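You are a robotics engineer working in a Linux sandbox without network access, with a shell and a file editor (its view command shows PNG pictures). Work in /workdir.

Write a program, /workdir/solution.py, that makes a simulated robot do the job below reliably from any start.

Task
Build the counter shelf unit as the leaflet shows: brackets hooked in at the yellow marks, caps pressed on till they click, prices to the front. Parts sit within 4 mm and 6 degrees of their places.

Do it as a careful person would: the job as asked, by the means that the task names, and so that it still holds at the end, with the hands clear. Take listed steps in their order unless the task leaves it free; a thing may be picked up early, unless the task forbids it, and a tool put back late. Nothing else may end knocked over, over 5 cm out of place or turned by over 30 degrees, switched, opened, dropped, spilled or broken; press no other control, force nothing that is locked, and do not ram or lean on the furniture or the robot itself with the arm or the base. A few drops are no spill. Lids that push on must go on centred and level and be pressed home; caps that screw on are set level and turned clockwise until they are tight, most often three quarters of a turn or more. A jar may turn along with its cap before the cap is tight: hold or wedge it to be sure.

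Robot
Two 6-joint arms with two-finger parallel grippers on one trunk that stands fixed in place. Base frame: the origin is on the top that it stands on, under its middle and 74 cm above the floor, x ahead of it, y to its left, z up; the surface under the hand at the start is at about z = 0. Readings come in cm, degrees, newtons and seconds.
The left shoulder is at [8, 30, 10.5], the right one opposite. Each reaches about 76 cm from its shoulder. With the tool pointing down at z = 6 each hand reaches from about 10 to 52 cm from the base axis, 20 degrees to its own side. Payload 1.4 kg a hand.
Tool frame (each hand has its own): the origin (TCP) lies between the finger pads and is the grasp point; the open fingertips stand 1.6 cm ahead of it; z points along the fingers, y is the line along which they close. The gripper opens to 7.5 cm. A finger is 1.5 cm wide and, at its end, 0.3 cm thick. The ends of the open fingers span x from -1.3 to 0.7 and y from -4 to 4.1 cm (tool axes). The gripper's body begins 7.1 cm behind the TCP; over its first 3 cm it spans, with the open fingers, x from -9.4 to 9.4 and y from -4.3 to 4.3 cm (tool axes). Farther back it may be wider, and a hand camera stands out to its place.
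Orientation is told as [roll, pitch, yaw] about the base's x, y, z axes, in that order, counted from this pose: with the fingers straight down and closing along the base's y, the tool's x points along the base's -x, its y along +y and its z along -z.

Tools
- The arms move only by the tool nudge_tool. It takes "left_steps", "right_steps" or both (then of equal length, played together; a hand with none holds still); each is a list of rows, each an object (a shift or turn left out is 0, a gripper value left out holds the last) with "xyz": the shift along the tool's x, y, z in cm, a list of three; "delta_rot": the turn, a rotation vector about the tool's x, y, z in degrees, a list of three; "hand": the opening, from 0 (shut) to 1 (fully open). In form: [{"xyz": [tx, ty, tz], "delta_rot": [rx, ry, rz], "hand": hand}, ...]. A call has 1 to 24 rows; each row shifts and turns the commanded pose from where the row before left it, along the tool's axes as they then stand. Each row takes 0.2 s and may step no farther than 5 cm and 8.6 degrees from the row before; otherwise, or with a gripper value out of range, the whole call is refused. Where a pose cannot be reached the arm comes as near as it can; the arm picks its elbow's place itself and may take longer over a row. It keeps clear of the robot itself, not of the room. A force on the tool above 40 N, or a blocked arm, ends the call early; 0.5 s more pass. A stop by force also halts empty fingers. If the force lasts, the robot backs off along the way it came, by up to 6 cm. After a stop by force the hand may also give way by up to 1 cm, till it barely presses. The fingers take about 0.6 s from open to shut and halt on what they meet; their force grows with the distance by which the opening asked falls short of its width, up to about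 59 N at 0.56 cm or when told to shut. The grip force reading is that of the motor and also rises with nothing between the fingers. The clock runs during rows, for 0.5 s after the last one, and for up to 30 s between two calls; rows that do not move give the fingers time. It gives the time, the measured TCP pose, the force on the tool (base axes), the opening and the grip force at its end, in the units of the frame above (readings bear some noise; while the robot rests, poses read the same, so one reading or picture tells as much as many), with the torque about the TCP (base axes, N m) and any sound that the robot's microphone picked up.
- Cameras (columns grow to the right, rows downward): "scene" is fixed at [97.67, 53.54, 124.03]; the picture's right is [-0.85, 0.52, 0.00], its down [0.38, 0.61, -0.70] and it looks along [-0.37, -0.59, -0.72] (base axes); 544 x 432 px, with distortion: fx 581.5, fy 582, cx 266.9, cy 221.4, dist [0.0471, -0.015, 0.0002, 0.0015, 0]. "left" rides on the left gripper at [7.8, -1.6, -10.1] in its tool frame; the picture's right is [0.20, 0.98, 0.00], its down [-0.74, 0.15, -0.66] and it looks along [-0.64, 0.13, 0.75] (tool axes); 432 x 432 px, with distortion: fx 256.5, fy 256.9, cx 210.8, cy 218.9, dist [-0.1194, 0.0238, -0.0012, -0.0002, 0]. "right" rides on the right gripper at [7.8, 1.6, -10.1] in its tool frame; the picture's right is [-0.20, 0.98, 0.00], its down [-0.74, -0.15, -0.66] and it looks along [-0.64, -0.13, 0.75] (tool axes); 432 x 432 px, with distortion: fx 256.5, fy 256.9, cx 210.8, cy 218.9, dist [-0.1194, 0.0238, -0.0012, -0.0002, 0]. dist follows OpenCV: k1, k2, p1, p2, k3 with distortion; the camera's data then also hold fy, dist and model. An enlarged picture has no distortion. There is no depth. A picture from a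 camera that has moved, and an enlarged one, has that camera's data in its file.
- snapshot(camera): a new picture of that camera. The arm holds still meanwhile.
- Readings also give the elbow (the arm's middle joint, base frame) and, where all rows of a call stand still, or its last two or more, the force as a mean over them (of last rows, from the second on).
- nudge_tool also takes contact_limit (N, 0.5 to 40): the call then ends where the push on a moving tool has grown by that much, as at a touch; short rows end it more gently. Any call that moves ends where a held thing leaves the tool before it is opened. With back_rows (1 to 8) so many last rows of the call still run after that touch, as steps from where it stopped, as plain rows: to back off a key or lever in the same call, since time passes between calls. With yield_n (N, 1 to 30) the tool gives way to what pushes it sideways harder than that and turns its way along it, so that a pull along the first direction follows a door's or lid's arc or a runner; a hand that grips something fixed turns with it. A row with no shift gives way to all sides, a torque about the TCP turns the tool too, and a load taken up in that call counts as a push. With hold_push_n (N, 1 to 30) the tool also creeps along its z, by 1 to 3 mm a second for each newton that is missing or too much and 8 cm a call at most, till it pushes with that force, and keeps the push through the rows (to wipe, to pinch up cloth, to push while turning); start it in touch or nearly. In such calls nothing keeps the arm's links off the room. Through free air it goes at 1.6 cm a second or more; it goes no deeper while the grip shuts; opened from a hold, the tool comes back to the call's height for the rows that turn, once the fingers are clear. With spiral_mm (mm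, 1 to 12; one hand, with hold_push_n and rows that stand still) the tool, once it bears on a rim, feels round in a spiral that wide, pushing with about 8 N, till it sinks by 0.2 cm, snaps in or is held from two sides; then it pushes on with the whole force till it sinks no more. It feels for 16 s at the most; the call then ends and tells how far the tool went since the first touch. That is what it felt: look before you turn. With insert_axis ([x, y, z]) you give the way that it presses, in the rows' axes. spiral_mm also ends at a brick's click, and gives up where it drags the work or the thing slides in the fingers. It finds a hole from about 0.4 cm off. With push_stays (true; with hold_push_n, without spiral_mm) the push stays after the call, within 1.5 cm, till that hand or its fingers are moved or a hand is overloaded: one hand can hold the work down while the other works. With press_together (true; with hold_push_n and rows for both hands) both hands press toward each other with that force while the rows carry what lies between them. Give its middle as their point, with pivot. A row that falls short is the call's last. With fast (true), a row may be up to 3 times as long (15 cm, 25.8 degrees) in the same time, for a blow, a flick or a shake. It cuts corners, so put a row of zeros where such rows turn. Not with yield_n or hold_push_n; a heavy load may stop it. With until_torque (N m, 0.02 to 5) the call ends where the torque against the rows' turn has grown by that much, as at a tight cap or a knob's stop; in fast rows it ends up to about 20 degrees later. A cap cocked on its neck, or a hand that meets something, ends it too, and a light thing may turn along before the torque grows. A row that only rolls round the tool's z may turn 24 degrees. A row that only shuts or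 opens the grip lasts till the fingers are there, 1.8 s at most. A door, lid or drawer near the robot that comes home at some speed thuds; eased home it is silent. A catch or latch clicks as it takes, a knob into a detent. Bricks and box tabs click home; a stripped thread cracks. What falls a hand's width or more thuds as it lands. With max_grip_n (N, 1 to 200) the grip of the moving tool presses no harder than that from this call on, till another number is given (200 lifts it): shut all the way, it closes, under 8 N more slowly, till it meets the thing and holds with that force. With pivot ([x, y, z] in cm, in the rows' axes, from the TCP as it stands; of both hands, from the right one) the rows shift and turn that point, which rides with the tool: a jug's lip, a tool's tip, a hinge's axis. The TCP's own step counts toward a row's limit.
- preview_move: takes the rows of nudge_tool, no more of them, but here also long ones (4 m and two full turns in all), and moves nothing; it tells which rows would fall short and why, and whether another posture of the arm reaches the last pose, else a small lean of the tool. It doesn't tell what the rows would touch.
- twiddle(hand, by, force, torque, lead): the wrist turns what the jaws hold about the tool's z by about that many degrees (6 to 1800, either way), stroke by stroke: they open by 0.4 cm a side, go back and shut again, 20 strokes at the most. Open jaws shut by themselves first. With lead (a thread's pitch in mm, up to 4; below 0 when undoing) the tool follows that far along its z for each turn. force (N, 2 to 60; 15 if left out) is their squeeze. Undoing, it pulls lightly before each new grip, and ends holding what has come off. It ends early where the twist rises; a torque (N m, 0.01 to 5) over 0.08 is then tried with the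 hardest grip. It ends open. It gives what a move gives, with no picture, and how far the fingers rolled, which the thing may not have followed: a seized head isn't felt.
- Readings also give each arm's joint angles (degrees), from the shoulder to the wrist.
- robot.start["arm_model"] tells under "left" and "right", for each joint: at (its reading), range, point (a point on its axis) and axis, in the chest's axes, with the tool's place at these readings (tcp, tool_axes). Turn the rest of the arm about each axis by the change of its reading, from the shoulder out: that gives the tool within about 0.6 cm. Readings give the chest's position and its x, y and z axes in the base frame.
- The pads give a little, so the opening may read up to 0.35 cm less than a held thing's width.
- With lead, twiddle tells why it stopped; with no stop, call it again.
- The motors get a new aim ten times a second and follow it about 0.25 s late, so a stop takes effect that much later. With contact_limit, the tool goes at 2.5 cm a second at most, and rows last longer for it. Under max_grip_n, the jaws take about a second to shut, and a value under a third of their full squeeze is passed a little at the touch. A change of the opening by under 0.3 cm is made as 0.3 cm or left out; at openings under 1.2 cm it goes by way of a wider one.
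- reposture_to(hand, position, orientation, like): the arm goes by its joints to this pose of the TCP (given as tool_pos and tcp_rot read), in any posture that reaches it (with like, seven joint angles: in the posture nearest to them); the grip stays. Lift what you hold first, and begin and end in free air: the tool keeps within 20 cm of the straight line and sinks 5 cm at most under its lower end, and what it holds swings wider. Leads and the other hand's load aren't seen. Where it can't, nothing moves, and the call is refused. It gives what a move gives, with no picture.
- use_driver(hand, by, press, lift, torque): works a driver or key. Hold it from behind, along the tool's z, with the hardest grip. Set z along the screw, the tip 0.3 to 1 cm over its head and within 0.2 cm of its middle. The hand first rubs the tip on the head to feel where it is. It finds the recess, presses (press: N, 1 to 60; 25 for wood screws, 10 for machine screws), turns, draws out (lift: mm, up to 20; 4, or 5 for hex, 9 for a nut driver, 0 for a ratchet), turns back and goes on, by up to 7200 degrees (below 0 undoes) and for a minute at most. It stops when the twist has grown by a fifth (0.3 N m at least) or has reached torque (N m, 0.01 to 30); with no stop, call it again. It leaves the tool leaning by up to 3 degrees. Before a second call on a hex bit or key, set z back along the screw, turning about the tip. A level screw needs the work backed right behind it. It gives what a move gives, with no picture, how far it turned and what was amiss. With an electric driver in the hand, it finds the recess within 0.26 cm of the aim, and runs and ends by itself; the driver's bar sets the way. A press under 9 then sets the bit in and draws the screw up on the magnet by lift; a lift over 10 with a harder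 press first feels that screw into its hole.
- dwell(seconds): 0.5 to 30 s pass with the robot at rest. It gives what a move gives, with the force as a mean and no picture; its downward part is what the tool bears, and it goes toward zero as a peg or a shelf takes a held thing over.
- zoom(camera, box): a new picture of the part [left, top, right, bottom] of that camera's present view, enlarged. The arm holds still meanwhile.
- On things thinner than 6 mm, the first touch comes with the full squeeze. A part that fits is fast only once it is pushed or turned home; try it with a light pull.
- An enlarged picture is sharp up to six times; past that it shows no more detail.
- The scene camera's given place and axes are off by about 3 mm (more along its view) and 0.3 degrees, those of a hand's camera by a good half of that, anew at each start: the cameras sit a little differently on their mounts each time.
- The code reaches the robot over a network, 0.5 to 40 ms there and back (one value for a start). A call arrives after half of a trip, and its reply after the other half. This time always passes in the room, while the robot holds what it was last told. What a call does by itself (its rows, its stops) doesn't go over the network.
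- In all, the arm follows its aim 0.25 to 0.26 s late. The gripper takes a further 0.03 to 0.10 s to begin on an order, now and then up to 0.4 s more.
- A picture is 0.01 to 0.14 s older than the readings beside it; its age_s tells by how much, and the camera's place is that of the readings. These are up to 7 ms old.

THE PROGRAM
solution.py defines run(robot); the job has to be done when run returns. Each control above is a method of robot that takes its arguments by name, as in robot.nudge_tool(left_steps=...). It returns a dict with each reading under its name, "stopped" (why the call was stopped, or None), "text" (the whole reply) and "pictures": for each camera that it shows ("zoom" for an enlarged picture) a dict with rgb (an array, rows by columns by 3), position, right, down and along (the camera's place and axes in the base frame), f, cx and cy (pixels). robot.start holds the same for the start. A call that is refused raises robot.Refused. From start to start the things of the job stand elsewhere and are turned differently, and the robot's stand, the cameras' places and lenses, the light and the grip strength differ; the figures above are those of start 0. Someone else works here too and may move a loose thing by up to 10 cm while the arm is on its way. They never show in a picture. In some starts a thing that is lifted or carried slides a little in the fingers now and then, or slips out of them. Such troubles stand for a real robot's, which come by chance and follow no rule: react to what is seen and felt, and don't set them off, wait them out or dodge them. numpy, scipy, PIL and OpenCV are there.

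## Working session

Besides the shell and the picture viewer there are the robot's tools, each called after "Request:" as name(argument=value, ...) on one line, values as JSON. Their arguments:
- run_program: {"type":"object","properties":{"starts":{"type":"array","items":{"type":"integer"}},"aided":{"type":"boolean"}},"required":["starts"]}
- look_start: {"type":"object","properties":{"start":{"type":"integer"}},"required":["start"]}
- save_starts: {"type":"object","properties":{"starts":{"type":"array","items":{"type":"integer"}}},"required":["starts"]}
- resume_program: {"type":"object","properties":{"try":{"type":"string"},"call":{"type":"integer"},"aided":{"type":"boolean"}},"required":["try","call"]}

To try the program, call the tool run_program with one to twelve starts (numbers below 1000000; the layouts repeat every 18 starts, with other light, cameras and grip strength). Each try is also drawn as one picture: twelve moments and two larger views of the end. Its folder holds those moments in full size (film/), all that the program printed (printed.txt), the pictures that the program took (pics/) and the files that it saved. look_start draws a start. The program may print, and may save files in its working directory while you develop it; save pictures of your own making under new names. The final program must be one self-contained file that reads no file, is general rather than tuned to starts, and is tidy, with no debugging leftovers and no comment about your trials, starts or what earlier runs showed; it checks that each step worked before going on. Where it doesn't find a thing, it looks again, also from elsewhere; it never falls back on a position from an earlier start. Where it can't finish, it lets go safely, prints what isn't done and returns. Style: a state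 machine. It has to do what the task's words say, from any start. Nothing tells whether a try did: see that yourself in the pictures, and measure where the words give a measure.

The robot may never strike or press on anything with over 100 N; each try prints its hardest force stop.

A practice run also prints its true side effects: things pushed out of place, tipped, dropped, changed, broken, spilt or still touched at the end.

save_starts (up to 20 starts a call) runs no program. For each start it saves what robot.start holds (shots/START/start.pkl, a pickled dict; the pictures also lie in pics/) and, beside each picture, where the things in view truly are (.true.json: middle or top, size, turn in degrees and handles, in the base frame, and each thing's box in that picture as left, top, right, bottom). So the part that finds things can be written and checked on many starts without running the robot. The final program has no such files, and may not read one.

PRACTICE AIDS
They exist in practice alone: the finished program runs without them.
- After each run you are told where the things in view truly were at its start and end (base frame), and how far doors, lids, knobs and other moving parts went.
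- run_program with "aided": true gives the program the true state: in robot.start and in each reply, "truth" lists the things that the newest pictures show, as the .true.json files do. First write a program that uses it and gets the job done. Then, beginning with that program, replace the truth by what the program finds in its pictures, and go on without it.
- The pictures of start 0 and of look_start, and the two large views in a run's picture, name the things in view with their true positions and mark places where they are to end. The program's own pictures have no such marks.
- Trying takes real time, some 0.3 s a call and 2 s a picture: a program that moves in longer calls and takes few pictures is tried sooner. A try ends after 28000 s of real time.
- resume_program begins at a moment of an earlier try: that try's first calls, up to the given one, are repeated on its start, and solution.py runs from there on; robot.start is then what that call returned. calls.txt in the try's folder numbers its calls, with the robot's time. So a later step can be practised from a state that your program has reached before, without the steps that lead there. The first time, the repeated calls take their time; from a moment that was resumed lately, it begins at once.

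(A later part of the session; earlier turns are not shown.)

```bash
cd /workdir && ./lg | tail -n +3 | cut -c1-130 | head -150
```

```text
== 210 seat ['upright 1'] t294
    adv 211 F0.0 part -0.04 0.18 4.47 | 0.2 0.2 -0.3
    adv 212 F0.0 part 0.05 -0.11 4.31 | -0.2 0.1 -0.1
    adv 213 F1.0 part -0.04 0.05 4.05 | 0.1 0.3 -0.1
    adv 214 F0.0 part 0.05 -0.03 3.64 | -0.2 0.1 -0.0
    adv 215 F0.0 part -0.01 -0.02 3.31 | -0.1 0.2 -0.2
    adv 216 F0.0 part -0.05 -0.07 2.60 | 0.1 0.2 -0.2
    adv 217 F0.0 part 0.07 -0.03 1.20 | -0.2 0.1 -0.0
    adv 218 F0.0 part 0.05 -0.10 0.18 | -0.6 0.1 0.1
    adv 219 F1.0 part 0.03 -0.06 0.15 | -0.3 0.2 0.0
    adv 220 F2.0 part -0.11 -0.04 0.14 | -0.2 0.2 -0.2
    adv 221 F3.0 part -0.05 -0.04 0.11 | -0.3 0.3 -0.0
    adv 222 F5.0 part -0.20 0.02 0.05 | 0.0 0.5 -0.3
== 222 press ['upright 1'] t322
    pre 223 F2.4 part -0.02 -0.09 0.14 | -0.4 0.3 -0.0
    pre 224 F4.8 part -0.20 -0.06 0.07 | -0.2 0.5 -0.2
    pre 225 F8.0 part -0.29 0.01 -0.00 | -0.2 0.8 -0.2
    pre 226 F0.0 part 0.03 -0.14 0.21 | -0.5 0.1 -0.2
== 226 release ['upright 1'] t328
  see 230 upright 1 0.93 moved 0.20 0.01 -0.60 0.00 0.02 -0.00
== 230 pick ['upright 2'] t332
  reach left upright 2 [  0.   0.  18.   0. 270.  50.] [-38.   6.  93.  41.  34.  34.]
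  see 234 upright 2 0.93 moved -0.02 -0.01 -0.12 -0.04 -0.00 0.02
  see 238 upright 2 0.96 moved 0.02 0.01 0.31 0.00 -0.01 0.00
   gl 239 reach l err 0.04 -0.18 -0.08 | 0.15 -0.01 0.07 F [-0.  1. -1.] 
  grip 240 left 2.59 54.7
   gl 241 pick l err 0.02 0.13 -0.69 | 0.86 0.65 0.18 F [-1.  1. -4.] 
== 242 bring ['upright 2'] t351
  see 244 upright 2 0.85 0.85 moved -0.20 0.12 0.40 -0.01 0.17 0.18
== 244 offer ['upright 2'] t351
  see 247 upright 2 0.92 moved 0.21 0.07 -0.10 -0.01 -0.11 -0.02
  see 251 upright 2 0.96 moved -0.14 0.09 -0.10 -0.02 -0.01 -0.03
  see 256 upright 2 0.95 moved -0.02 0.06 0.01 -0.01 -0.01 -0.01
== 256 seat ['upright 2'] t361
    adv 257 F0.0 part 0.15 -0.25 4.55 | -0.4 0.0 0.2
    adv 258 F0.0 part 0.12 -0.12 3.90 | -0.1 -0.2 0.1
    adv 259 F0.0 part 0.12 -0.14 3.31 | -0.2 -0.2 0.0
    adv 260 F0.0 part 0.12 -0.13 2.68 | -0.2 -0.3 0.1
    adv 261 F0.0 part 0.19 -0.16 1.28 | -0.2 -0.4 -0.1
    adv 262 F0.0 part 0.14 -0.20 0.23 | -0.4 -0.2 -0.1
    adv 263 F1.0 part 0.15 -0.16 0.16 | -0.3 -0.1 0.1
    adv 264 F2.0 part 0.05 -0.15 0.08 | -0.3 -0.1 0.1
== 264 press ['upright 2'] t379
    pre 265 F2.4 part -0.04 -0.11 0.01 | -0.0 -0.0 -0.1
    pre 266 F4.8 part -0.16 -0.13 0.01 | -0.1 0.2 0.0
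    pre 267 F8.0 part -0.41 -0.03 -0.03 | -0.1 0.7 -0.3
    pre 268 F0.0 part 0.19 -0.19 0.15 | -0.5 -0.4 -0.1
== 268 release ['upright 2'] t384
  see 272 upright 2 0.98 moved 0.10 0.02 -0.30 0.05 -0.04 0.06
== 272 pick ['panel 1'] t388
  reach right panel 1 [  0.   -6.    5.7   0.  270.   40. ] [27. 21. 99. 23. 14. 17.]
  see 276 panel 1 0.95 moved -0.15 0.18 -0.00 0.01 -0.04 0.00
  see 282 panel 1 0.95 moved -0.04 -0.07 -0.20 0.04 0.00 -0.00
   gl 283 reach r err -0.04 -0.03 0.19 | 0.14 -0.10 0.04 F [-1. -1. -1.] 
  grip 284 right 0.24 53.7
   gl 285 pick r err -0.16 0.11 0.14 | -0.03 -0.06 -0.16 F [ 1.  0. -0.] 
== 285 bring ['panel 1'] t413
  see 287 panel 1 0.96 moved -0.36 0.08 0.44 0.03 0.01 -0.30
== 287 offer ['panel 1'] t413
  see 291 panel 1 0.94 moved -1.31 -0.91 -0.31 0.09 0.41 -0.04
  see 299 right camera 0.61 0.66 0.67 FAILED
  see 299 panel 1 0.96 moved 0.52 1.07 -1.02 -0.37 0.13 -0.03
  see 307 right camera 0.84 0.88 moved 0.12 0.65 -0.28 0.11 -0.04 -0.01
  see 307 panel 1 0.98 moved -0.29 0.26 -0.34 -0.06 -0.03 -0.06
  see 315 panel 1 0.98 moved 0.64 0.16 -0.37 -0.07 0.18 0.05
== 315 seat ['panel 1'] t445
    adv 316 F0.0 part 0.16 0.03 21.54 | 0.5 -0.1 -0.3
    adv 317 F0.0 part 0.13 0.10 21.09 | -0.2 0.0 -0.1
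    adv 318 F0.0 part 0.13 0.06 20.47 | -0.4 -0.0 -0.4
    adv 319 F0.0 part 0.28 0.04 19.95 | 0.2 -0.2 -0.3
    adv 320 F0.0 part 0.06 0.09 18.93 | 0.1 0.0 -0.3
    adv 321 F0.0 part 0.18 -0.01 16.84 | 0.1 -0.4 -0.3
    adv 322 F0.0 part 0.18 -0.02 14.77 | 0.1 -0.1 -0.1
    adv 323 F0.0 part 0.18 -0.00 14.45 | 0.0 -0.2 -0.2
    adv 324 F0.0 part 0.21 0.00 14.04 | 0.3 -0.2 -0.2
    adv 325 F0.0 part 0.22 -0.04 13.63 | 0.0 -0.1 -0.2
    adv 326 F0.0 part 0.15 0.08 13.11 | 0.0 -0.1 -0.2
    adv 327 F0.0 part 0.23 0.08 12.56 | -0.1 -0.0 -0.3
    adv 328 F0.0 part 0.18 0.04 11.49 | -0.0 -0.1 -0.4
    adv 329 F0.0 part 0.16 0.03 9.45 | -0.2 -0.0 -0.2
    adv 330 F1.0 part 0.12 -0.14 9.20 | -0.6 -0.0 -0.2
    adv 331 F0.0 part 0.21 -0.03 7.63 | -0.1 -0.1 -0.4
    adv 332 F1.0 part 0.06 -0.09 7.47 | -0.3 -0.1 -0.2
    adv 333 F0.0 part 0.10 -0.01 7.00 | 0.1 -0.0 -0.1
    adv 334 F0.0 part 0.07 0.04 6.69 | 0.1 -0.0 -0.1
    adv 335 F0.0 part 0.15 0.05 6.41 | 0.2 -0.0 -0.3
    adv 336 F0.0 part 0.15 0.12 6.27 | 0.3 -0.0 -0.2
    adv 337 F1.0 part 0.10 -0.08 6.10 | -0.4 -0.0 -0.2
    adv 338 F2.0 part 0.08 -0.26 5.48 | -0.9 0.0 -0.2
    adv 339 F1.0 part 0.10 -0.07 4.32 | -0.5 0.0 -0.2
    adv 340 F0.0 part 0.18 -0.01 2.57 | -0.1 0.1 -0.4
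    adv 341 F1.0 part 0.08 -0.09 2.45 | -0.5 0.1 -0.2
    adv 342 F2.0 part 0.13 -0.13 2.00 | -0.5 -0.0 -0.3
    adv 343 F1.0 part 0.07 0.12 0.35 | 0.3 0.1 -0.2
    adv 344 F2.0 part 0.04 0.12 0.39 | 0.1 0.1 -0.2
    adv 345 F3.0 part 0.06 0.12 0.35 | 0.2 -0.1 -0.1
    adv 346 F5.0 part 0.15 0.10 0.34 | 0.0 0.1 -0.2
== 346 press ['panel 1'] t520
    pre 347 F1.5 part 0.01 0.11 0.36 | 0.2 -0.0 -0.1
    pre 348 F3.0 part 0.04 0.09 0.31 | 0.2 -0.0 -0.1
    pre 349 F5.0 part 0.11 0.07 0.27 | 0.2 -0.0 -0.2
    pre 350 F0.0 part 0.11 0.10 0.37 | 0.4 0.1 -0.3
== 350 release ['panel 1'] t527
  see 354 panel 1 0.98 moved -0.19 0.36 0.27 -0.00 0.00 -0.03
== 354 pick ['panel 2'] t531
  reach right panel 2 [  0.    -6.75   5.7    0.   270.    40.  ] [ 22.  19. 101.  21.  11.  13.]
  see 357 panel 2 0.97 moved -0.01 0.15 -0.04 -0.01 0.00 0.01
  see 362 panel 2 0.97 moved -0.02 0.05 -0.06 0.04 -0.00 0.00
   gl 363 reach r err -0.07 0.07 -0.01 | -0.13 -0.09 0.21 F [ 0. -1. -1.] 
  grip 364 right 0.24 54.2
   gl 365 pick r err -0.21 -0.05 0.18 | -0.05 -0.04 0.02 F [ 1.  0. -0.] 
== 365 bring ['panel 2'] t552
  see 367 right camera 0.80 0.80 0.80 moved -0.24 0.02 0.10 0.03 0.07 0.04
  see 367 panel 2 0.97 moved 0.08 -0.00 0.34 -0.09 0.01 0.04
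== 367 offer ['panel 2'] t552
  see 371 right camera 0.74 0.91 moved -0.63 1.35 -0.08 -0.00 0.05 0.19
  see 371 panel 2 0.96 moved -1.52 -0.07 -1.55 -0.23 -0.03 -0.05
  see 375 panel 2 0.97 moved 0.25 -0.13 -0.03 -0.03 0.05 -0.03
  see 378 panel 2 0.96 moved 0.00 -0.05 -0.04 -0.02 -0.02 -0.03
== 378 seat ['panel 2'] t564
    adv 379 F0.0 part 0.19 -0.15 14.62 | 0.2 0.2 -0.2
    adv 380 F0.0 part 0.02 -0.03 14.12 | -0.1 0.3 -0.2
    adv 381 F0.0 part 0.08 -0.06 13.79 | 0.4 0.3 -0.0
    adv 382 F0.0 part 0.05 -0.10 13.27 | 0.1 0.3 -0.1
    adv 383 F0.0 part 0.06 -0.17 12.49 | 0.2 0.3 0.0
    adv 384 F0.0 part 0.04 -0.13 10.95 | 0.0 0.3 -0.1
    adv 385 F0.0 part -0.01 0.01 7.81 | 0.3 0.3 -0.1
    adv 386 F0.0 part -0.06 -0.00 7.43 | -0.2 0.3 0.0
    adv 387 F0.0 part -0.07 -0.10 6.93 | -0.1 0.3 0.0
    adv 388 F0.0 part 0.00 -0.17 6.35 | 0.0 0.2 -0.2
    adv 389 F0.0 part -0.02 -0.10 5.59 | -0.4 0.2 -0.1
    adv 390 F0.0 part 0.03 -0.10 4.61 | -0.2 0.2 -0.1
    adv 391 F0.0 part -0.06 -0.15 2.54 | 0.2 0.3 -0.1
    adv 392 F0.0 part -0.08 -0.08 0.20 | 0.3 0.3 -0.1
    adv 393 F1.0 part -0.04 0.04 0.14 | 0.3 0.3 -0.2
    adv 394 F2.0 part -0.01 0.06 0.12 | 0.4 0.4 0.0
    adv 395 F3.0 part -0.04 0.03 0.12 | 0.4 0.4 -0.1
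    adv 396 F5.0 part -0.04 0.08 0.09 | 0.4 0.4 -0.1
== 396 press ['panel 2'] t606
    pre 397 F1.5 part -0.06 0.10 0.12 | 0.5 0.4 0.0
    pre 398 F3.0 part -0.03 0.09 0.12 | 0.3 0.5 -0.1
    pre 399 F5.0 part -0.10 0.05 0.10 | 0.4 0.4 0.2
    pre 400 F0.0 part -0.09 0.11 0.14 | 0.6 0.5 -0.0
== 400 release ['panel 2'] t612
  see 404 panel 2 0.95 moved -0.25 -0.33 0.27 0.02 -0.02 -0.03
== 404 pick ['panel 3'] t616
  reach right panel 3 [  0.    2.    5.7   0.  270.   50. ] [ 23.  -5. 135.   1.  13.  11.]
  see 407 panel 3 0.94 moved -0.20 0.05 0.01 0.01 -0.03 -0.00
  see 413 panel 3 0.93 moved -0.02 0.21 0.08 -0.01 -0.01 0.01
   gl 414 reach r err 0.02 0.09 -0.02 | -0.06 0.09 0.05 F [-0. -0.  1.] 
```

```bash
cd /workdir && ./lg 039 | grep -v -E '^\s*(adv|pre|see)' | tail -n 70 | cut -c1-220; ls runs/039_start12/*.pkl; wc -l src/*
```

```text
  grip 240 left 2.59 54.7
   gl 241 pick l err 0.02 0.13 -0.69 | 0.86 0.65 0.18 F [-1.  1. -4.] 
== 242 bring ['upright 2'] t351
== 244 offer ['upright 2'] t351
== 256 seat ['upright 2'] t361
== 264 press ['upright 2'] t379
== 268 release ['upright 2'] t384
== 272 pick ['panel 1'] t388
  reach right panel 1 [  0.   -6.    5.7   0.  270.   40. ] [27. 21. 99. 23. 14. 17.]
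   gl 283 reach r err -0.04 -0.03 0.19 | 0.14 -0.10 0.04 F [-1. -1. -1.] 
  grip 284 right 0.24 53.7
   gl 285 pick r err -0.16 0.11 0.14 | -0.03 -0.06 -0.16 F [ 1.  0. -0.] 
== 285 bring ['panel 1'] t413
== 287 offer ['panel 1'] t413
== 315 seat ['panel 1'] t445
== 346 press ['panel 1'] t520
== 350 release ['panel 1'] t527
== 354 pick ['panel 2'] t531
  reach right panel 2 [  0.    -6.75   5.7    0.   270.    40.  ] [ 22.  19. 101.  21.  11.  13.]
   gl 363 reach r err -0.07 0.07 -0.01 | -0.13 -0.09 0.21 F [ 0. -1. -1.] 
  grip 364 right 0.24 54.2
   gl 365 pick r err -0.21 -0.05 0.18 | -0.05 -0.04 0.02 F [ 1.  0. -0.] 
== 365 bring ['panel 2'] t552
== 367 offer ['panel 2'] t552
== 378 seat ['panel 2'] t564
== 396 press ['panel 2'] t606
== 400 release ['panel 2'] t612
== 404 pick ['panel 3'] t616
  reach right panel 3 [  0.    2.    5.7   0.  270.   50. ] [ 23.  -5. 135.   1.  13.  11.]
   gl 414 reach r err 0.02 0.09 -0.02 | -0.06 0.09 0.05 F [-0. -0.  1.] 
  grip 415 right 0.24 54.3
   gl 416 pick r err -0.14 0.09 -0.21 | -0.19 0.64 0.24 F [ 0. -0. -0.] 
== 416 bring ['panel 3'] t637
== 418 offer ['panel 3'] t637
== 443 seat ['panel 3'] t664
== 451 press ['panel 3'] t681
== 455 release ['panel 3'] t687
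== 459 pick ['cap 1'] t690
  reach right cap 1 [ 0.  0.  1.  0.  0. 40.] [ 12.  30.  93.  66.  38. 104.]
   gl 468 reach r err 0.02 0.25 -0.16 | -0.04 0.33 -0.07 F [-0.  0.  1.] 
  grip 469 right 2.89 53.7
   gl 470 pick r err 0.14 0.13 -0.02 | 0.09 -0.20 0.05 F [-0. -1.  0.] 
== 470 bring ['cap 1'] t708
== 472 offer ['cap 1'] t708
== 483 seat ['cap 1'] t723
== 486 press ['cap 1'] t728
  ! 489 None ['heard: snap']
== 490 release ['cap 1'] t736
== 494 pick ['cap 2'] t739
  reach right cap 2 [ 0.  0.  1.  0.  0. 40.] [ 21.  26.  98.  70.  36. 114.]
   gl 506 reach r err -0.12 0.06 0.06 | 0.05 0.21 -0.01 F [0. 0. 0.] 
  grip 507 right 2.89 54.0
   gl 508 pick r err 0.04 0.11 0.29 | 0.24 -0.64 0.01 F [-0. -0.  0.] 
== 508 bring ['cap 2'] t763
== 510 offer ['cap 2'] t763
== 528 seat ['cap 2'] t784
== 536 press ['cap 2'] t806
  ! 538 None ['heard: snap']
== 540 release ['cap 2'] t813
== 544 pick ['bracket 1'] t817
  reach right bracket 1 [ 4.   0.  -0.8  0.   0.  10. ] [-8. 19. 97. 55. -1. -9.]
   gl 551 reach r err 0.17 0.07 0.11 | 0.20 -0.10 0.29 F [0. 0. 1.] 
  grip 552 right 0.24 53.4
   gl 553 pick r err 0.36 0.07 0.21 | -0.04 -0.28 0.06 F [ 1. -0.  0.] 
== 553 bring ['bracket 1'] t835
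== 555 hand_over ['bracket 1'] t835
  reach left bracket 1 [  9.6    0.    -0.77  90.   180.   150.  ] [ -4.   5. 138. -55.  38. -43.]
   gl 565 reach l err -0.15 0.05 0.01 | 0.02 0.32 -0.13 F [-0.  0. -1.] 
  grip 566 left 2.12 54.4
FAILED [('hand_over', 261), ('take_hold', 82)] Trouble('the left hand did not get the bracket 1')
runs/039_start12/c210_1_seat.pkl
runs/039_start12/c222_2_press.pkl
runs/039_start12/c226_3_release.pkl
runs/039_start12/c230_4_pick.pkl
runs/039_start12/c242_5_bring.pkl
runs/039_start12/c244_6_offer.pkl
runs/039_start12/c256_7_seat.pkl
runs/039_start12/c264_8_press.pkl
runs/039_start12/c268_9_release.pkl
runs/039_start12/c272_10_pick.pkl
runs/039_start12/c285_11_bring.pkl
runs/039_start12/c287_12_offer.pkl
runs/039_start12/c315_13_seat.pkl
runs/039_start12/c346_14_press.pkl
runs/039_start12/c350_15_release.pkl
runs/039_start12/c354_16_pick.pkl
runs/039_start12/c365_17_bring.pkl
runs/039_start12/c367_18_offer.pkl
runs/039_start12/c378_19_seat.pkl
runs/039_start12/c396_20_press.pkl
runs/039_start12/c400_21_release.pkl
runs/039_start12/c404_22_pick.pkl
runs/039_start12/c416_23_bring.pkl
runs/039_start12/c418_24_offer.pkl
runs/039_start12/c443_25_seat.pkl
runs/039_start12/c451_26_press.pkl
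runs/039_start12/c455_27_release.pkl
runs/039_start12/c459_28_pick.pkl
runs/039_start12/c470_29_bring.pkl
runs/039_start12/c472_30_offer.pkl
runs/039_start12/c483_31_seat.pkl
runs/039_start12/c486_32_press.pkl
runs/039_start12/c490_33_release.pkl
runs/039_start12/c494_34_pick.pkl
runs/039_start12/c508_35_bring.pkl
runs/039_start12/c510_36_offer.pkl
runs/039_start12/c528_37_seat.pkl
runs/039_start12/c536_38_press.pkl
runs/039_start12/c540_39_release.pkl
runs/039_start12/c544_40_pick.pkl
runs/039_start12/c553_41_bring.pkl
runs/039_start12/c555_42_handover.pkl
   82 src/00_head.py
  106 src/10_arm.py
   85 src/20_shape.py
   78 src/25_parts.py
  112 src/30_world.py
  134 src/40_vision.py
  122 src/50_plan.py
  166 src/60_motion.py
   93 src/70_grasp.py
   57 src/72_pass.py
   50 src/75_site.py
  329 src/80_job.py
 1414 total
```

```bash
cd /workdir && cat src/80_job*
```

```text
# ---------------------------------------------------------------- the job

REST = {'right': np.array([-15, -20, 80, 60, 0, 0.0]), 'left': np.array([40, -20, 80, 60, 0, 0.0])}
SURROUNDINGS = ('leaflet', 'pole', 'mount', 'cloth', 'wall')
SLACK = 1.0  # between the shut fingers and what they are about to shove
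RACK_SHOVES = Grasps('rack', 0, pinches([(-13.5, 1.5, 1.7)], (0,), range(20, 61, 10))).poses
BASE_SHOVES = Grasps('base', 0, pinches([(8.8 + SLACK, 0, 1.7)], (90, 270), range(-30, 31, 10))).poses
MATES = {'upright': box((-1.3, 1.3), (-1.4, 1.4), (0,)), 'panel': box((0,), (-10, 10), (0,)), 'cap': box((0,), (0,), (0,)),
         'bracket': box((-1,), (0,), (-0.5, -3.5)), 'shelf': box((-4, 4), (-11, 11), (0,)), 'rail': box((0,), (-11, 11), (-2.6,))}
DRAG = {'base': 13, 'rack': 4}
RELIEF = {'base': 11 * UP, 'rack': 0 * UP}  # the hand bears part of the heavy base's weight
PRESS = {'upright': 8, 'panel': 5, 'cap': 30, 'bracket': 6, 'shelf': 2, 'rail': 28}


def corners_of(world, names):
    return np.concatenate([carry(world.pose(name), shape_of(name).bounds) for name in names])


def around(points, margin):
    return (np.reshape(points, (-1, 1, 3)) + box(*[(-margin, margin)] * 3)).reshape(-1, 3)


class Hands(Rig):
    """What the hands can do with a thing."""

    def kit(self):
        return [name for name in self.world.things() if kind_of(name) not in SURROUNDINGS]

    def align(self, view, names):
        """Fit a view to things whose places are known. For a hand's camera, that tells where the arm truly is."""
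        hand = view.camera.split()[0]
        if hand not in SIDE:
            return recognise(self.world, [view], names)

        def doubt(size):
            self.world.loosen(hand + ' error', size * JOINT_ERROR_SPREAD)
            self.world.loosen(hand + ' play', 2 * size * PLAY)
        return recognise(self.world, [view], names, doubt, (0, 0.3, 1), 0.78)

    def look(self, name, cameras, points=None, size=1.0):
        """Measure a thing anew, after those around it. It may have slid, on its seat or between the pads."""
        world = self.world
        points = around(corners_of(world, [name]), 1.5) if points is None else points
        views = [self.zoom(camera, points) for camera in cameras]
        others = [other for other in self.kit() if other != name]
        for other in others:
            world.loosen(other, spread(0.03, 0.05, 0.015, 0.01))
        for view in views[::-1]:
            self.align(view, others)

        def doubt(factor):
            if world.parent[name] in SIDE:
                world.loosen(name, factor * size * np.array([0.5, 2, 0.5, 0.2, 0.02, 0.2]), world.pose(world.parent[name]) @ PAD)
            else:
                world.loosen(name, factor * size * spread(0.3, 0.5, 0.15, 0.03))
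        if not recognise(world, views, [name], doubt, (1, 4), 0.6):
            raise Trouble(f'the {name} is not where it was thought to be')

    def rest(self, hand):
        if np.abs(self.true_joints(hand) - REST[hand]).max() > 6:
            self.travel(hand, REST[hand])

    def reach(self, hand, name, grasp, opening=None):
        """Bring the fingers to a thing, looking at it on the way."""
        world = self.world
        self.grip(hand, GRASPS[kind_of(name)].opening(grasp) if opening is None else opening)
        approach = inv(world.pose(name)) @ Space(world, hand).way_out(world.pose(name) @ grasp)
        self.travel(hand, posture(world.pose(name) @ approach, hand))
        for share in (0.45, None):
            self.look(name, [hand] + ['scene'] * bool(share), size=0.7)
            if share:
                self.settle(hand, world.pose(name) @ between(grasp, approach, share), within=0.12)
        aims = [world.pose(name) @ grasp @ at(y=side) for side in (0, -0.25, 0.25)]
        room = Space(world, hand, ignore=[name]).clearance(posture(np.array(aims), hand), 0.7)
        self.glide(hand, aims[room.argmax()])

    def take_hold(self, hand, name, grasp):
        self.grip(hand, 0)
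        if not -0.4 < self.world.opening[hand] - GRASPS[kind_of(name)].width(grasp) < 0.3:
            raise Trouble(f'the {hand} hand did not get the {name}')

    def let_go(self, hand):
        """Stop pushing, open and draw back."""
        if self.push[hand].any():
            self.glide(hand, self.world.pose(hand))
        self.grip(hand, min(1.3 * self.world.opening[hand] + 1.3, 7.5))
        self.glide(hand, Space(self.world, hand).way_out(self.world.pose(hand)))

    def slide(self, hand, name, way):
        """Slide a thing over the table through these poses, pushing as hard as its friction turns out to need."""
        world, shape, drag = self.world, shape_of(name), DRAG[name]
        hold, feet = inv(world.pose(name)) @ world.pose(hand), shape.bounds[::2]
        for goal in way:
            for _ in range(6):
                moves = carry(goal, feet) - carry(world.pose(name), feet)
                if norm(moves).max() < 1.0:
                    break
                push = np.mean([force_at(foot, drag * unit(move)) for foot, move in zip(carry(goal, feet), moves)], 0)
                self.glide(hand, goal @ hold, push=push + force_at((goal @ hold @ PAD)[:3, 3], RELIEF[name]))
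                T = flat(world.pose(hand) @ inv(hold))
                world.value[name] = at(*((world.pose(hand) - T @ hold) @ PAD)[:2, 3]) @ T
                lag = ((carry(goal, feet) - carry(world.pose(name), feet)) * unit(moves)).sum(1).mean()
                drag = np.clip(drag + 1.5 * lag, 1, 25)
            else:
                raise Trouble(f'the {name} does not slide')
        world.loosen(name, spread(0, 2, 0.5, 0))


class Job(Hands):
    """The state machine: each state does one step and gives the next state."""

    def __init__(self, robot):
        super().__init__(robot)
        self.todo = list(STEPS)

    def survey(self):
        world = self.world
        for hand in SIDE:
            self.anchor(hand, world.joints[hand] + (0, -6, 0, 0, 0, 0))
            self.drive(hand, [REST[hand] * (0, 1, 1, 1, 1, 1), REST[hand]])
        self.find_kit()
        for names in (self.kit(), ['rack'], ['base'], ['tray'], ['board']):
            self.align(self.zoom('scene', corners_of(world, names)), self.kit())
        self.rack_home = world.pose('rack')
        return self.calibrate

    def calibrate(self):
        """Learn each arm's errors by looking at the kit from different postures."""
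        world = self.world
        for hand in SIDE:
            seen = [self.true_joints(hand)]
            for k in range(4):
                options = postures_to_see(world, hand, corners_of(world, ['rack'] + ['base'] * (hand == 'right')).mean(0), 42)
                seen.append(options[cdist(options, seen).min(1).argsort()[len(options) // 2]])
                self.travel(hand, seen[-1])
                self.align(self.snapshot(hand), self.kit())
            self.rest(hand)
        return self.clear_way

    def clear_way(self):
        world = self.world
        shift, _ = way_to_site(world)
        if shift > 0:
            way = [world.pose('rack') @ at(x) for x in np.linspace(0, shift + 1.5, shift // 2 + 2)]
            hand, shove, _ = self.slider('rack', way, RACK_SHOVES)
            self.reach(hand, 'rack', shove, 0)
            self.slide(hand, 'rack', way[1:])
            self.let_go(hand)
            self.rest(hand)
            self.look('rack', ['scene'])
            return self.clear_way
        return self.move_base

    def slider(self, name, way, poses):
        """The hand and grasp that take a thing farthest along a way, and how many of its poses they reach."""
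        world, options = self.world, []
        moving = [thing for thing in world.things() if name in (thing, world.parent[thing])]
        forces = DRAG[name] * unit(np.diff([T[:3, 3] for T in way], axis=0)) + RELIEF[name]
        for hand in SIDE:
            body = Space(world, hand, 5, self.kit() + ['leaflet'], alone=True, floor=-10)
            room = Space(world, hand, 5, moving, alone=True).room((np.array(way)[:, None] @ poses)[:, :, None])
            room[0] = GRASPS[name].room(world, hand, name, way[:1], poses)[0]
            orders = np.array([strained(hand, T @ poses, force) for T, force in zip(way, [forces[0], *forces])])
            strain = np.abs(orders - posture(np.array(way)[:, None] @ poses, hand)).max(-1)
            fine = np.minimum.accumulate((room > 0.4) & (strain < MOST_STRAIN) & [body.clearance(q) > 0.2 for q in orders])
            merit = fine.sum(0) + ((0.4 * room - 0.1 * strain) * fine).sum(0) / fine.sum(0).clip(1)
            options.append((merit.max(), hand, poses[merit.argmax()], fine.sum(0)[merit.argmax()]))
        _, hand, grasp, count = max(options)
        if count < 2:
            raise Trouble(f'no hand can slide the {name}')
        self.rest(OTHER[hand])
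        return hand, grasp, count

    def move_base(self):
        world = self.world
        if norm(corners_of(world, ['base']) - carry(SITE, SHAPES['base'].bounds)).max() < 2:
            return self.back_up
        way = [world.pose('base')] + way_to_site(world)[1]
        hand, grasp, count = self.slider('base', way, GRASPS['base'].poses)
        self.reach(hand, 'base', grasp)
        self.take_hold(hand, 'base', grasp)
        self.slide(hand, 'base', way[1:count])
        self.let_go(hand)
        self.look('base', [hand, 'scene'])
        return self.move_base

    def back_up(self):
        """Shove the base back with both hands, till the rack will have room near its old place."""
        world = self.world
        site = at(max(carry(self.rack_home, SHAPES['rack'].bounds)[:, 0].min() - SHAPES['base'].high[0] + 2.5, 14.2))
        if (corners_of(world, ['base']) - carry(site, SHAPES['base'].bounds))[:, 0].mean() < 0.8:
            return self.pick
        ways, drags = {}, dict.fromkeys(SIDE, 8.0)
        for hand in SIDE:
            poses = at(y=11.5 * SIDE[hand]) @ BASE_SHOVES
            room = Space(world, hand, 0, ['base'], alone=True).room(np.array([world.pose('base'), at(-4) @ site]) @ poses[:, None])
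            shove = poses[np.argmax(room - SIDE[hand] * poses[:, 1, 2])]
            self.reach(hand, 'base', shove, 0)
            ways[hand] = at((site @ shove - world.pose(hand))[0, 3] - SLACK) @ world.pose(hand)
        for hand in list(SIDE) * 14:
            left_over = (world.pose(hand) - ways[hand])[0, 3]
            if left_over > 0.2:
                goal = at(max(left_over - 1.2, 0)) @ ways[hand]
                self.glide(hand, goal, push=force_at((goal @ PAD)[:3, 3], (-drags[hand], 0, 0)))
                drags[hand] = np.clip(drags[hand] + 2 * (world.pose(hand) - goal)[0, 3], 7, 16)
        world.put('base', at(y=world.pose('base')[1, 3]) @ site, spread(0, 2, 0.5, 0))
        for hand in SIDE:
            self.let_go(hand)
        self.look('base', [hand, 'scene'])
        return self.back_up

    def pick(self):
        """Take up whichever of the like parts is easiest to bring to the next place."""
        world, name = self.world, self.todo[0]
        self.outlook, options = Outlook(world, name), []
        for other, hand in itertools.product(self.todo, SIDE):
            if kind_of(other) == kind_of(name):
                costs = cramp(room_to_pick(world, hand, other)[0]) + self.outlook.costs[hand]
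                options.append((costs.min(), other, hand, costs.argmin()))
        cost, other, hand, k = min(options)
        if np.isinf(cost):
            raise Trouble(f'no hand can take the {name}')
        world.swap(name, other)
        grasp = self.outlook.grasps.poses[k]
        self.rest(OTHER[hand])
        grasp = room_to_pick(world, hand, name, grasp[None])[1][0] @ grasp
        self.reach(hand, name, grasp)
        self.take_hold(hand, name, grasp)
        world.put(name, inv(grasp), np.zeros(6), hand)
        lifted = at(z=LIFT[kind_of(name)]) @ world.pose(hand)
        self.glide(hand, lifted, 0.15, shake=1.0)
        self.settle(hand, lifted, within=0.5)
        if norm((world.pose(hand) - lifted)[:3, 3]) > 0.8:
            raise Trouble(f'the {name} does not come free')
        return self.bring

    def bring(self):
        """See how the part sits in the hand, and whether that hand can fit it."""
        world, name = self.world, self.todo[0]
        hand = world.parent[name]
        self.look(name, [hand, 'scene'])
        hold = inv(world.value[name])[None]
        grasps, costs = self.outlook.passes(hand, hold, 200)
        if cramp(room_to_fit(world, hand, name, hold)[0]) < costs.min():
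            return self.offer
        for k in np.argsort(costs[0])[:12]:
            meeting = meeting_pose(world, name, grasps[k]) if np.isfinite(costs[0, k]) else None
            if meeting is not None:
                self.meeting = meeting, grasps[k]
                return self.hand_over
        raise Trouble(f'the {name} cannot be passed on')

    def hand_over(self):
        world, name, (meeting, grasp) = self.world, self.todo[0], self.meeting
        giver, taker = world.parent[name], OTHER[world.parent[name]]
        self.rest(taker)
        self.travel(giver, posture(meeting @ inv(world.value[name]), giver))
        self.reach(taker, name, grasp)
        self.take_hold(taker, name, grasp)
        world.put(name, inv(grasp), np.zeros(6), taker)
        self.let_go(giver)
        return self.bring

    def offer(self):
        """Hold the part just before its place, and correct by sight."""
        world, name = self.world, self.todo[0]
        hand, mates = world.parent[name], MATES[kind_of(name)]
        self.rest(OTHER[hand])
        twist = room_to_fit(world, hand, name, inv(world.value[name])[None])[1][0]
        world.put(name, world.value[name] @ inv(twist), np.zeros(6), hand)
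        self.travel(hand, posture(Space(world, hand).way_out(self.tool_way(name)[0], 2.5), hand))
        for k in range(6):
            self.look(name, [hand, 'scene'], around(carry(way_of(world, name)[0], mates), 3 if k else 7), 0.3 if k else 1)
            if k and norm(carry(world.pose(name), mates) - carry(way_of(world, name)[0], mates)).max() < 0.1 + 0.03 * k:
                break
            self.settle(hand, self.tool_way(name)[0], carry(world.value[name], mates))
        return self.seat

    def tool_way(self, name):
        return way_of(self.world, name) @ inv(self.world.value[name])

    def advance(self, name, start, end, forces):
        """Work the held part along a straight leg of its way, pushing harder and swaying where it sticks. Give how far it falls short."""
        world = self.world
        hand, mates = world.parent[name], MATES[kind_of(name)]
        direction, level, stride = unit((end - start)[:3, 3]), 0, 0.45

        def short():
            return (carry(end, mates) - carry(world.pose(name), mates)).mean(0) @ direction
        while short() > 0.1 and level < len(forces):
            before, force = short(), forces[level]
            goal = at(*-direction * max(before - stride, 0)) @ end
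            point = carry(goal, mates).mean(0)
            sides = np.array([end[:3, 1], np.cross(direction, end[:3, 1])]) * min(0.7 * force, 2)
            sway = np.array([force_at(point, (np.cos(a), np.sin(a)) @ sides) for a in np.arange(10) * 1.1] + [np.zeros(6)] * 2)
            self.glide(hand, goal @ inv(world.value[name]), 0.08, shake=1.0, push=force_at(point, force * direction), sway=sway[0 if force else -1:])
            if before - short() < stride - 0.2 or before - short() < 0.2:
                level, stride = level + 1, 0.1
            else:
                level, stride = max(level - 1, 0), np.clip(norm((end - start)[:3, 3]) - short() - 1, 0.45, 3)
        return short()

    def seat(self):
        world, name = self.world, self.todo[0]
        way = way_of(world, name)
        for start, end in zip(way, way[1:]):
            if self.advance(name, start, end, (0, 1, 2, 3, 5)) > 0.6:
                raise Trouble(f'the {name} does not go in')
        return self.press

    def press(self):
        world, name = self.world, self.todo[0]
        hand, T = world.parent[name], self.tool_way(name)[-1]
        for share in (0.3, 0.6, 1):
            self.glide(hand, T, 0.02, shake=1.0, push=force_at((T @ PAD)[:3, 3], -UP * share * PRESS[kind_of(name)]))
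        self.glide(hand, T)
        return self.release

    def release(self):
        world, name = self.world, self.todo[0]
        hand, bearers = world.parent[name], STEPS[name][0]
        parent = bearers[0] if len(bearers) == 1 else 'base'
        world.put(name, inv(world.pose(parent)) @ way_of(world, name)[-1], spread(1, 1, 0.15, 0.2), parent)
        self.let_go(hand)
        self.look(name, [hand, 'scene'])
        self.todo.pop(0)
        return self.pick if self.todo else None
```

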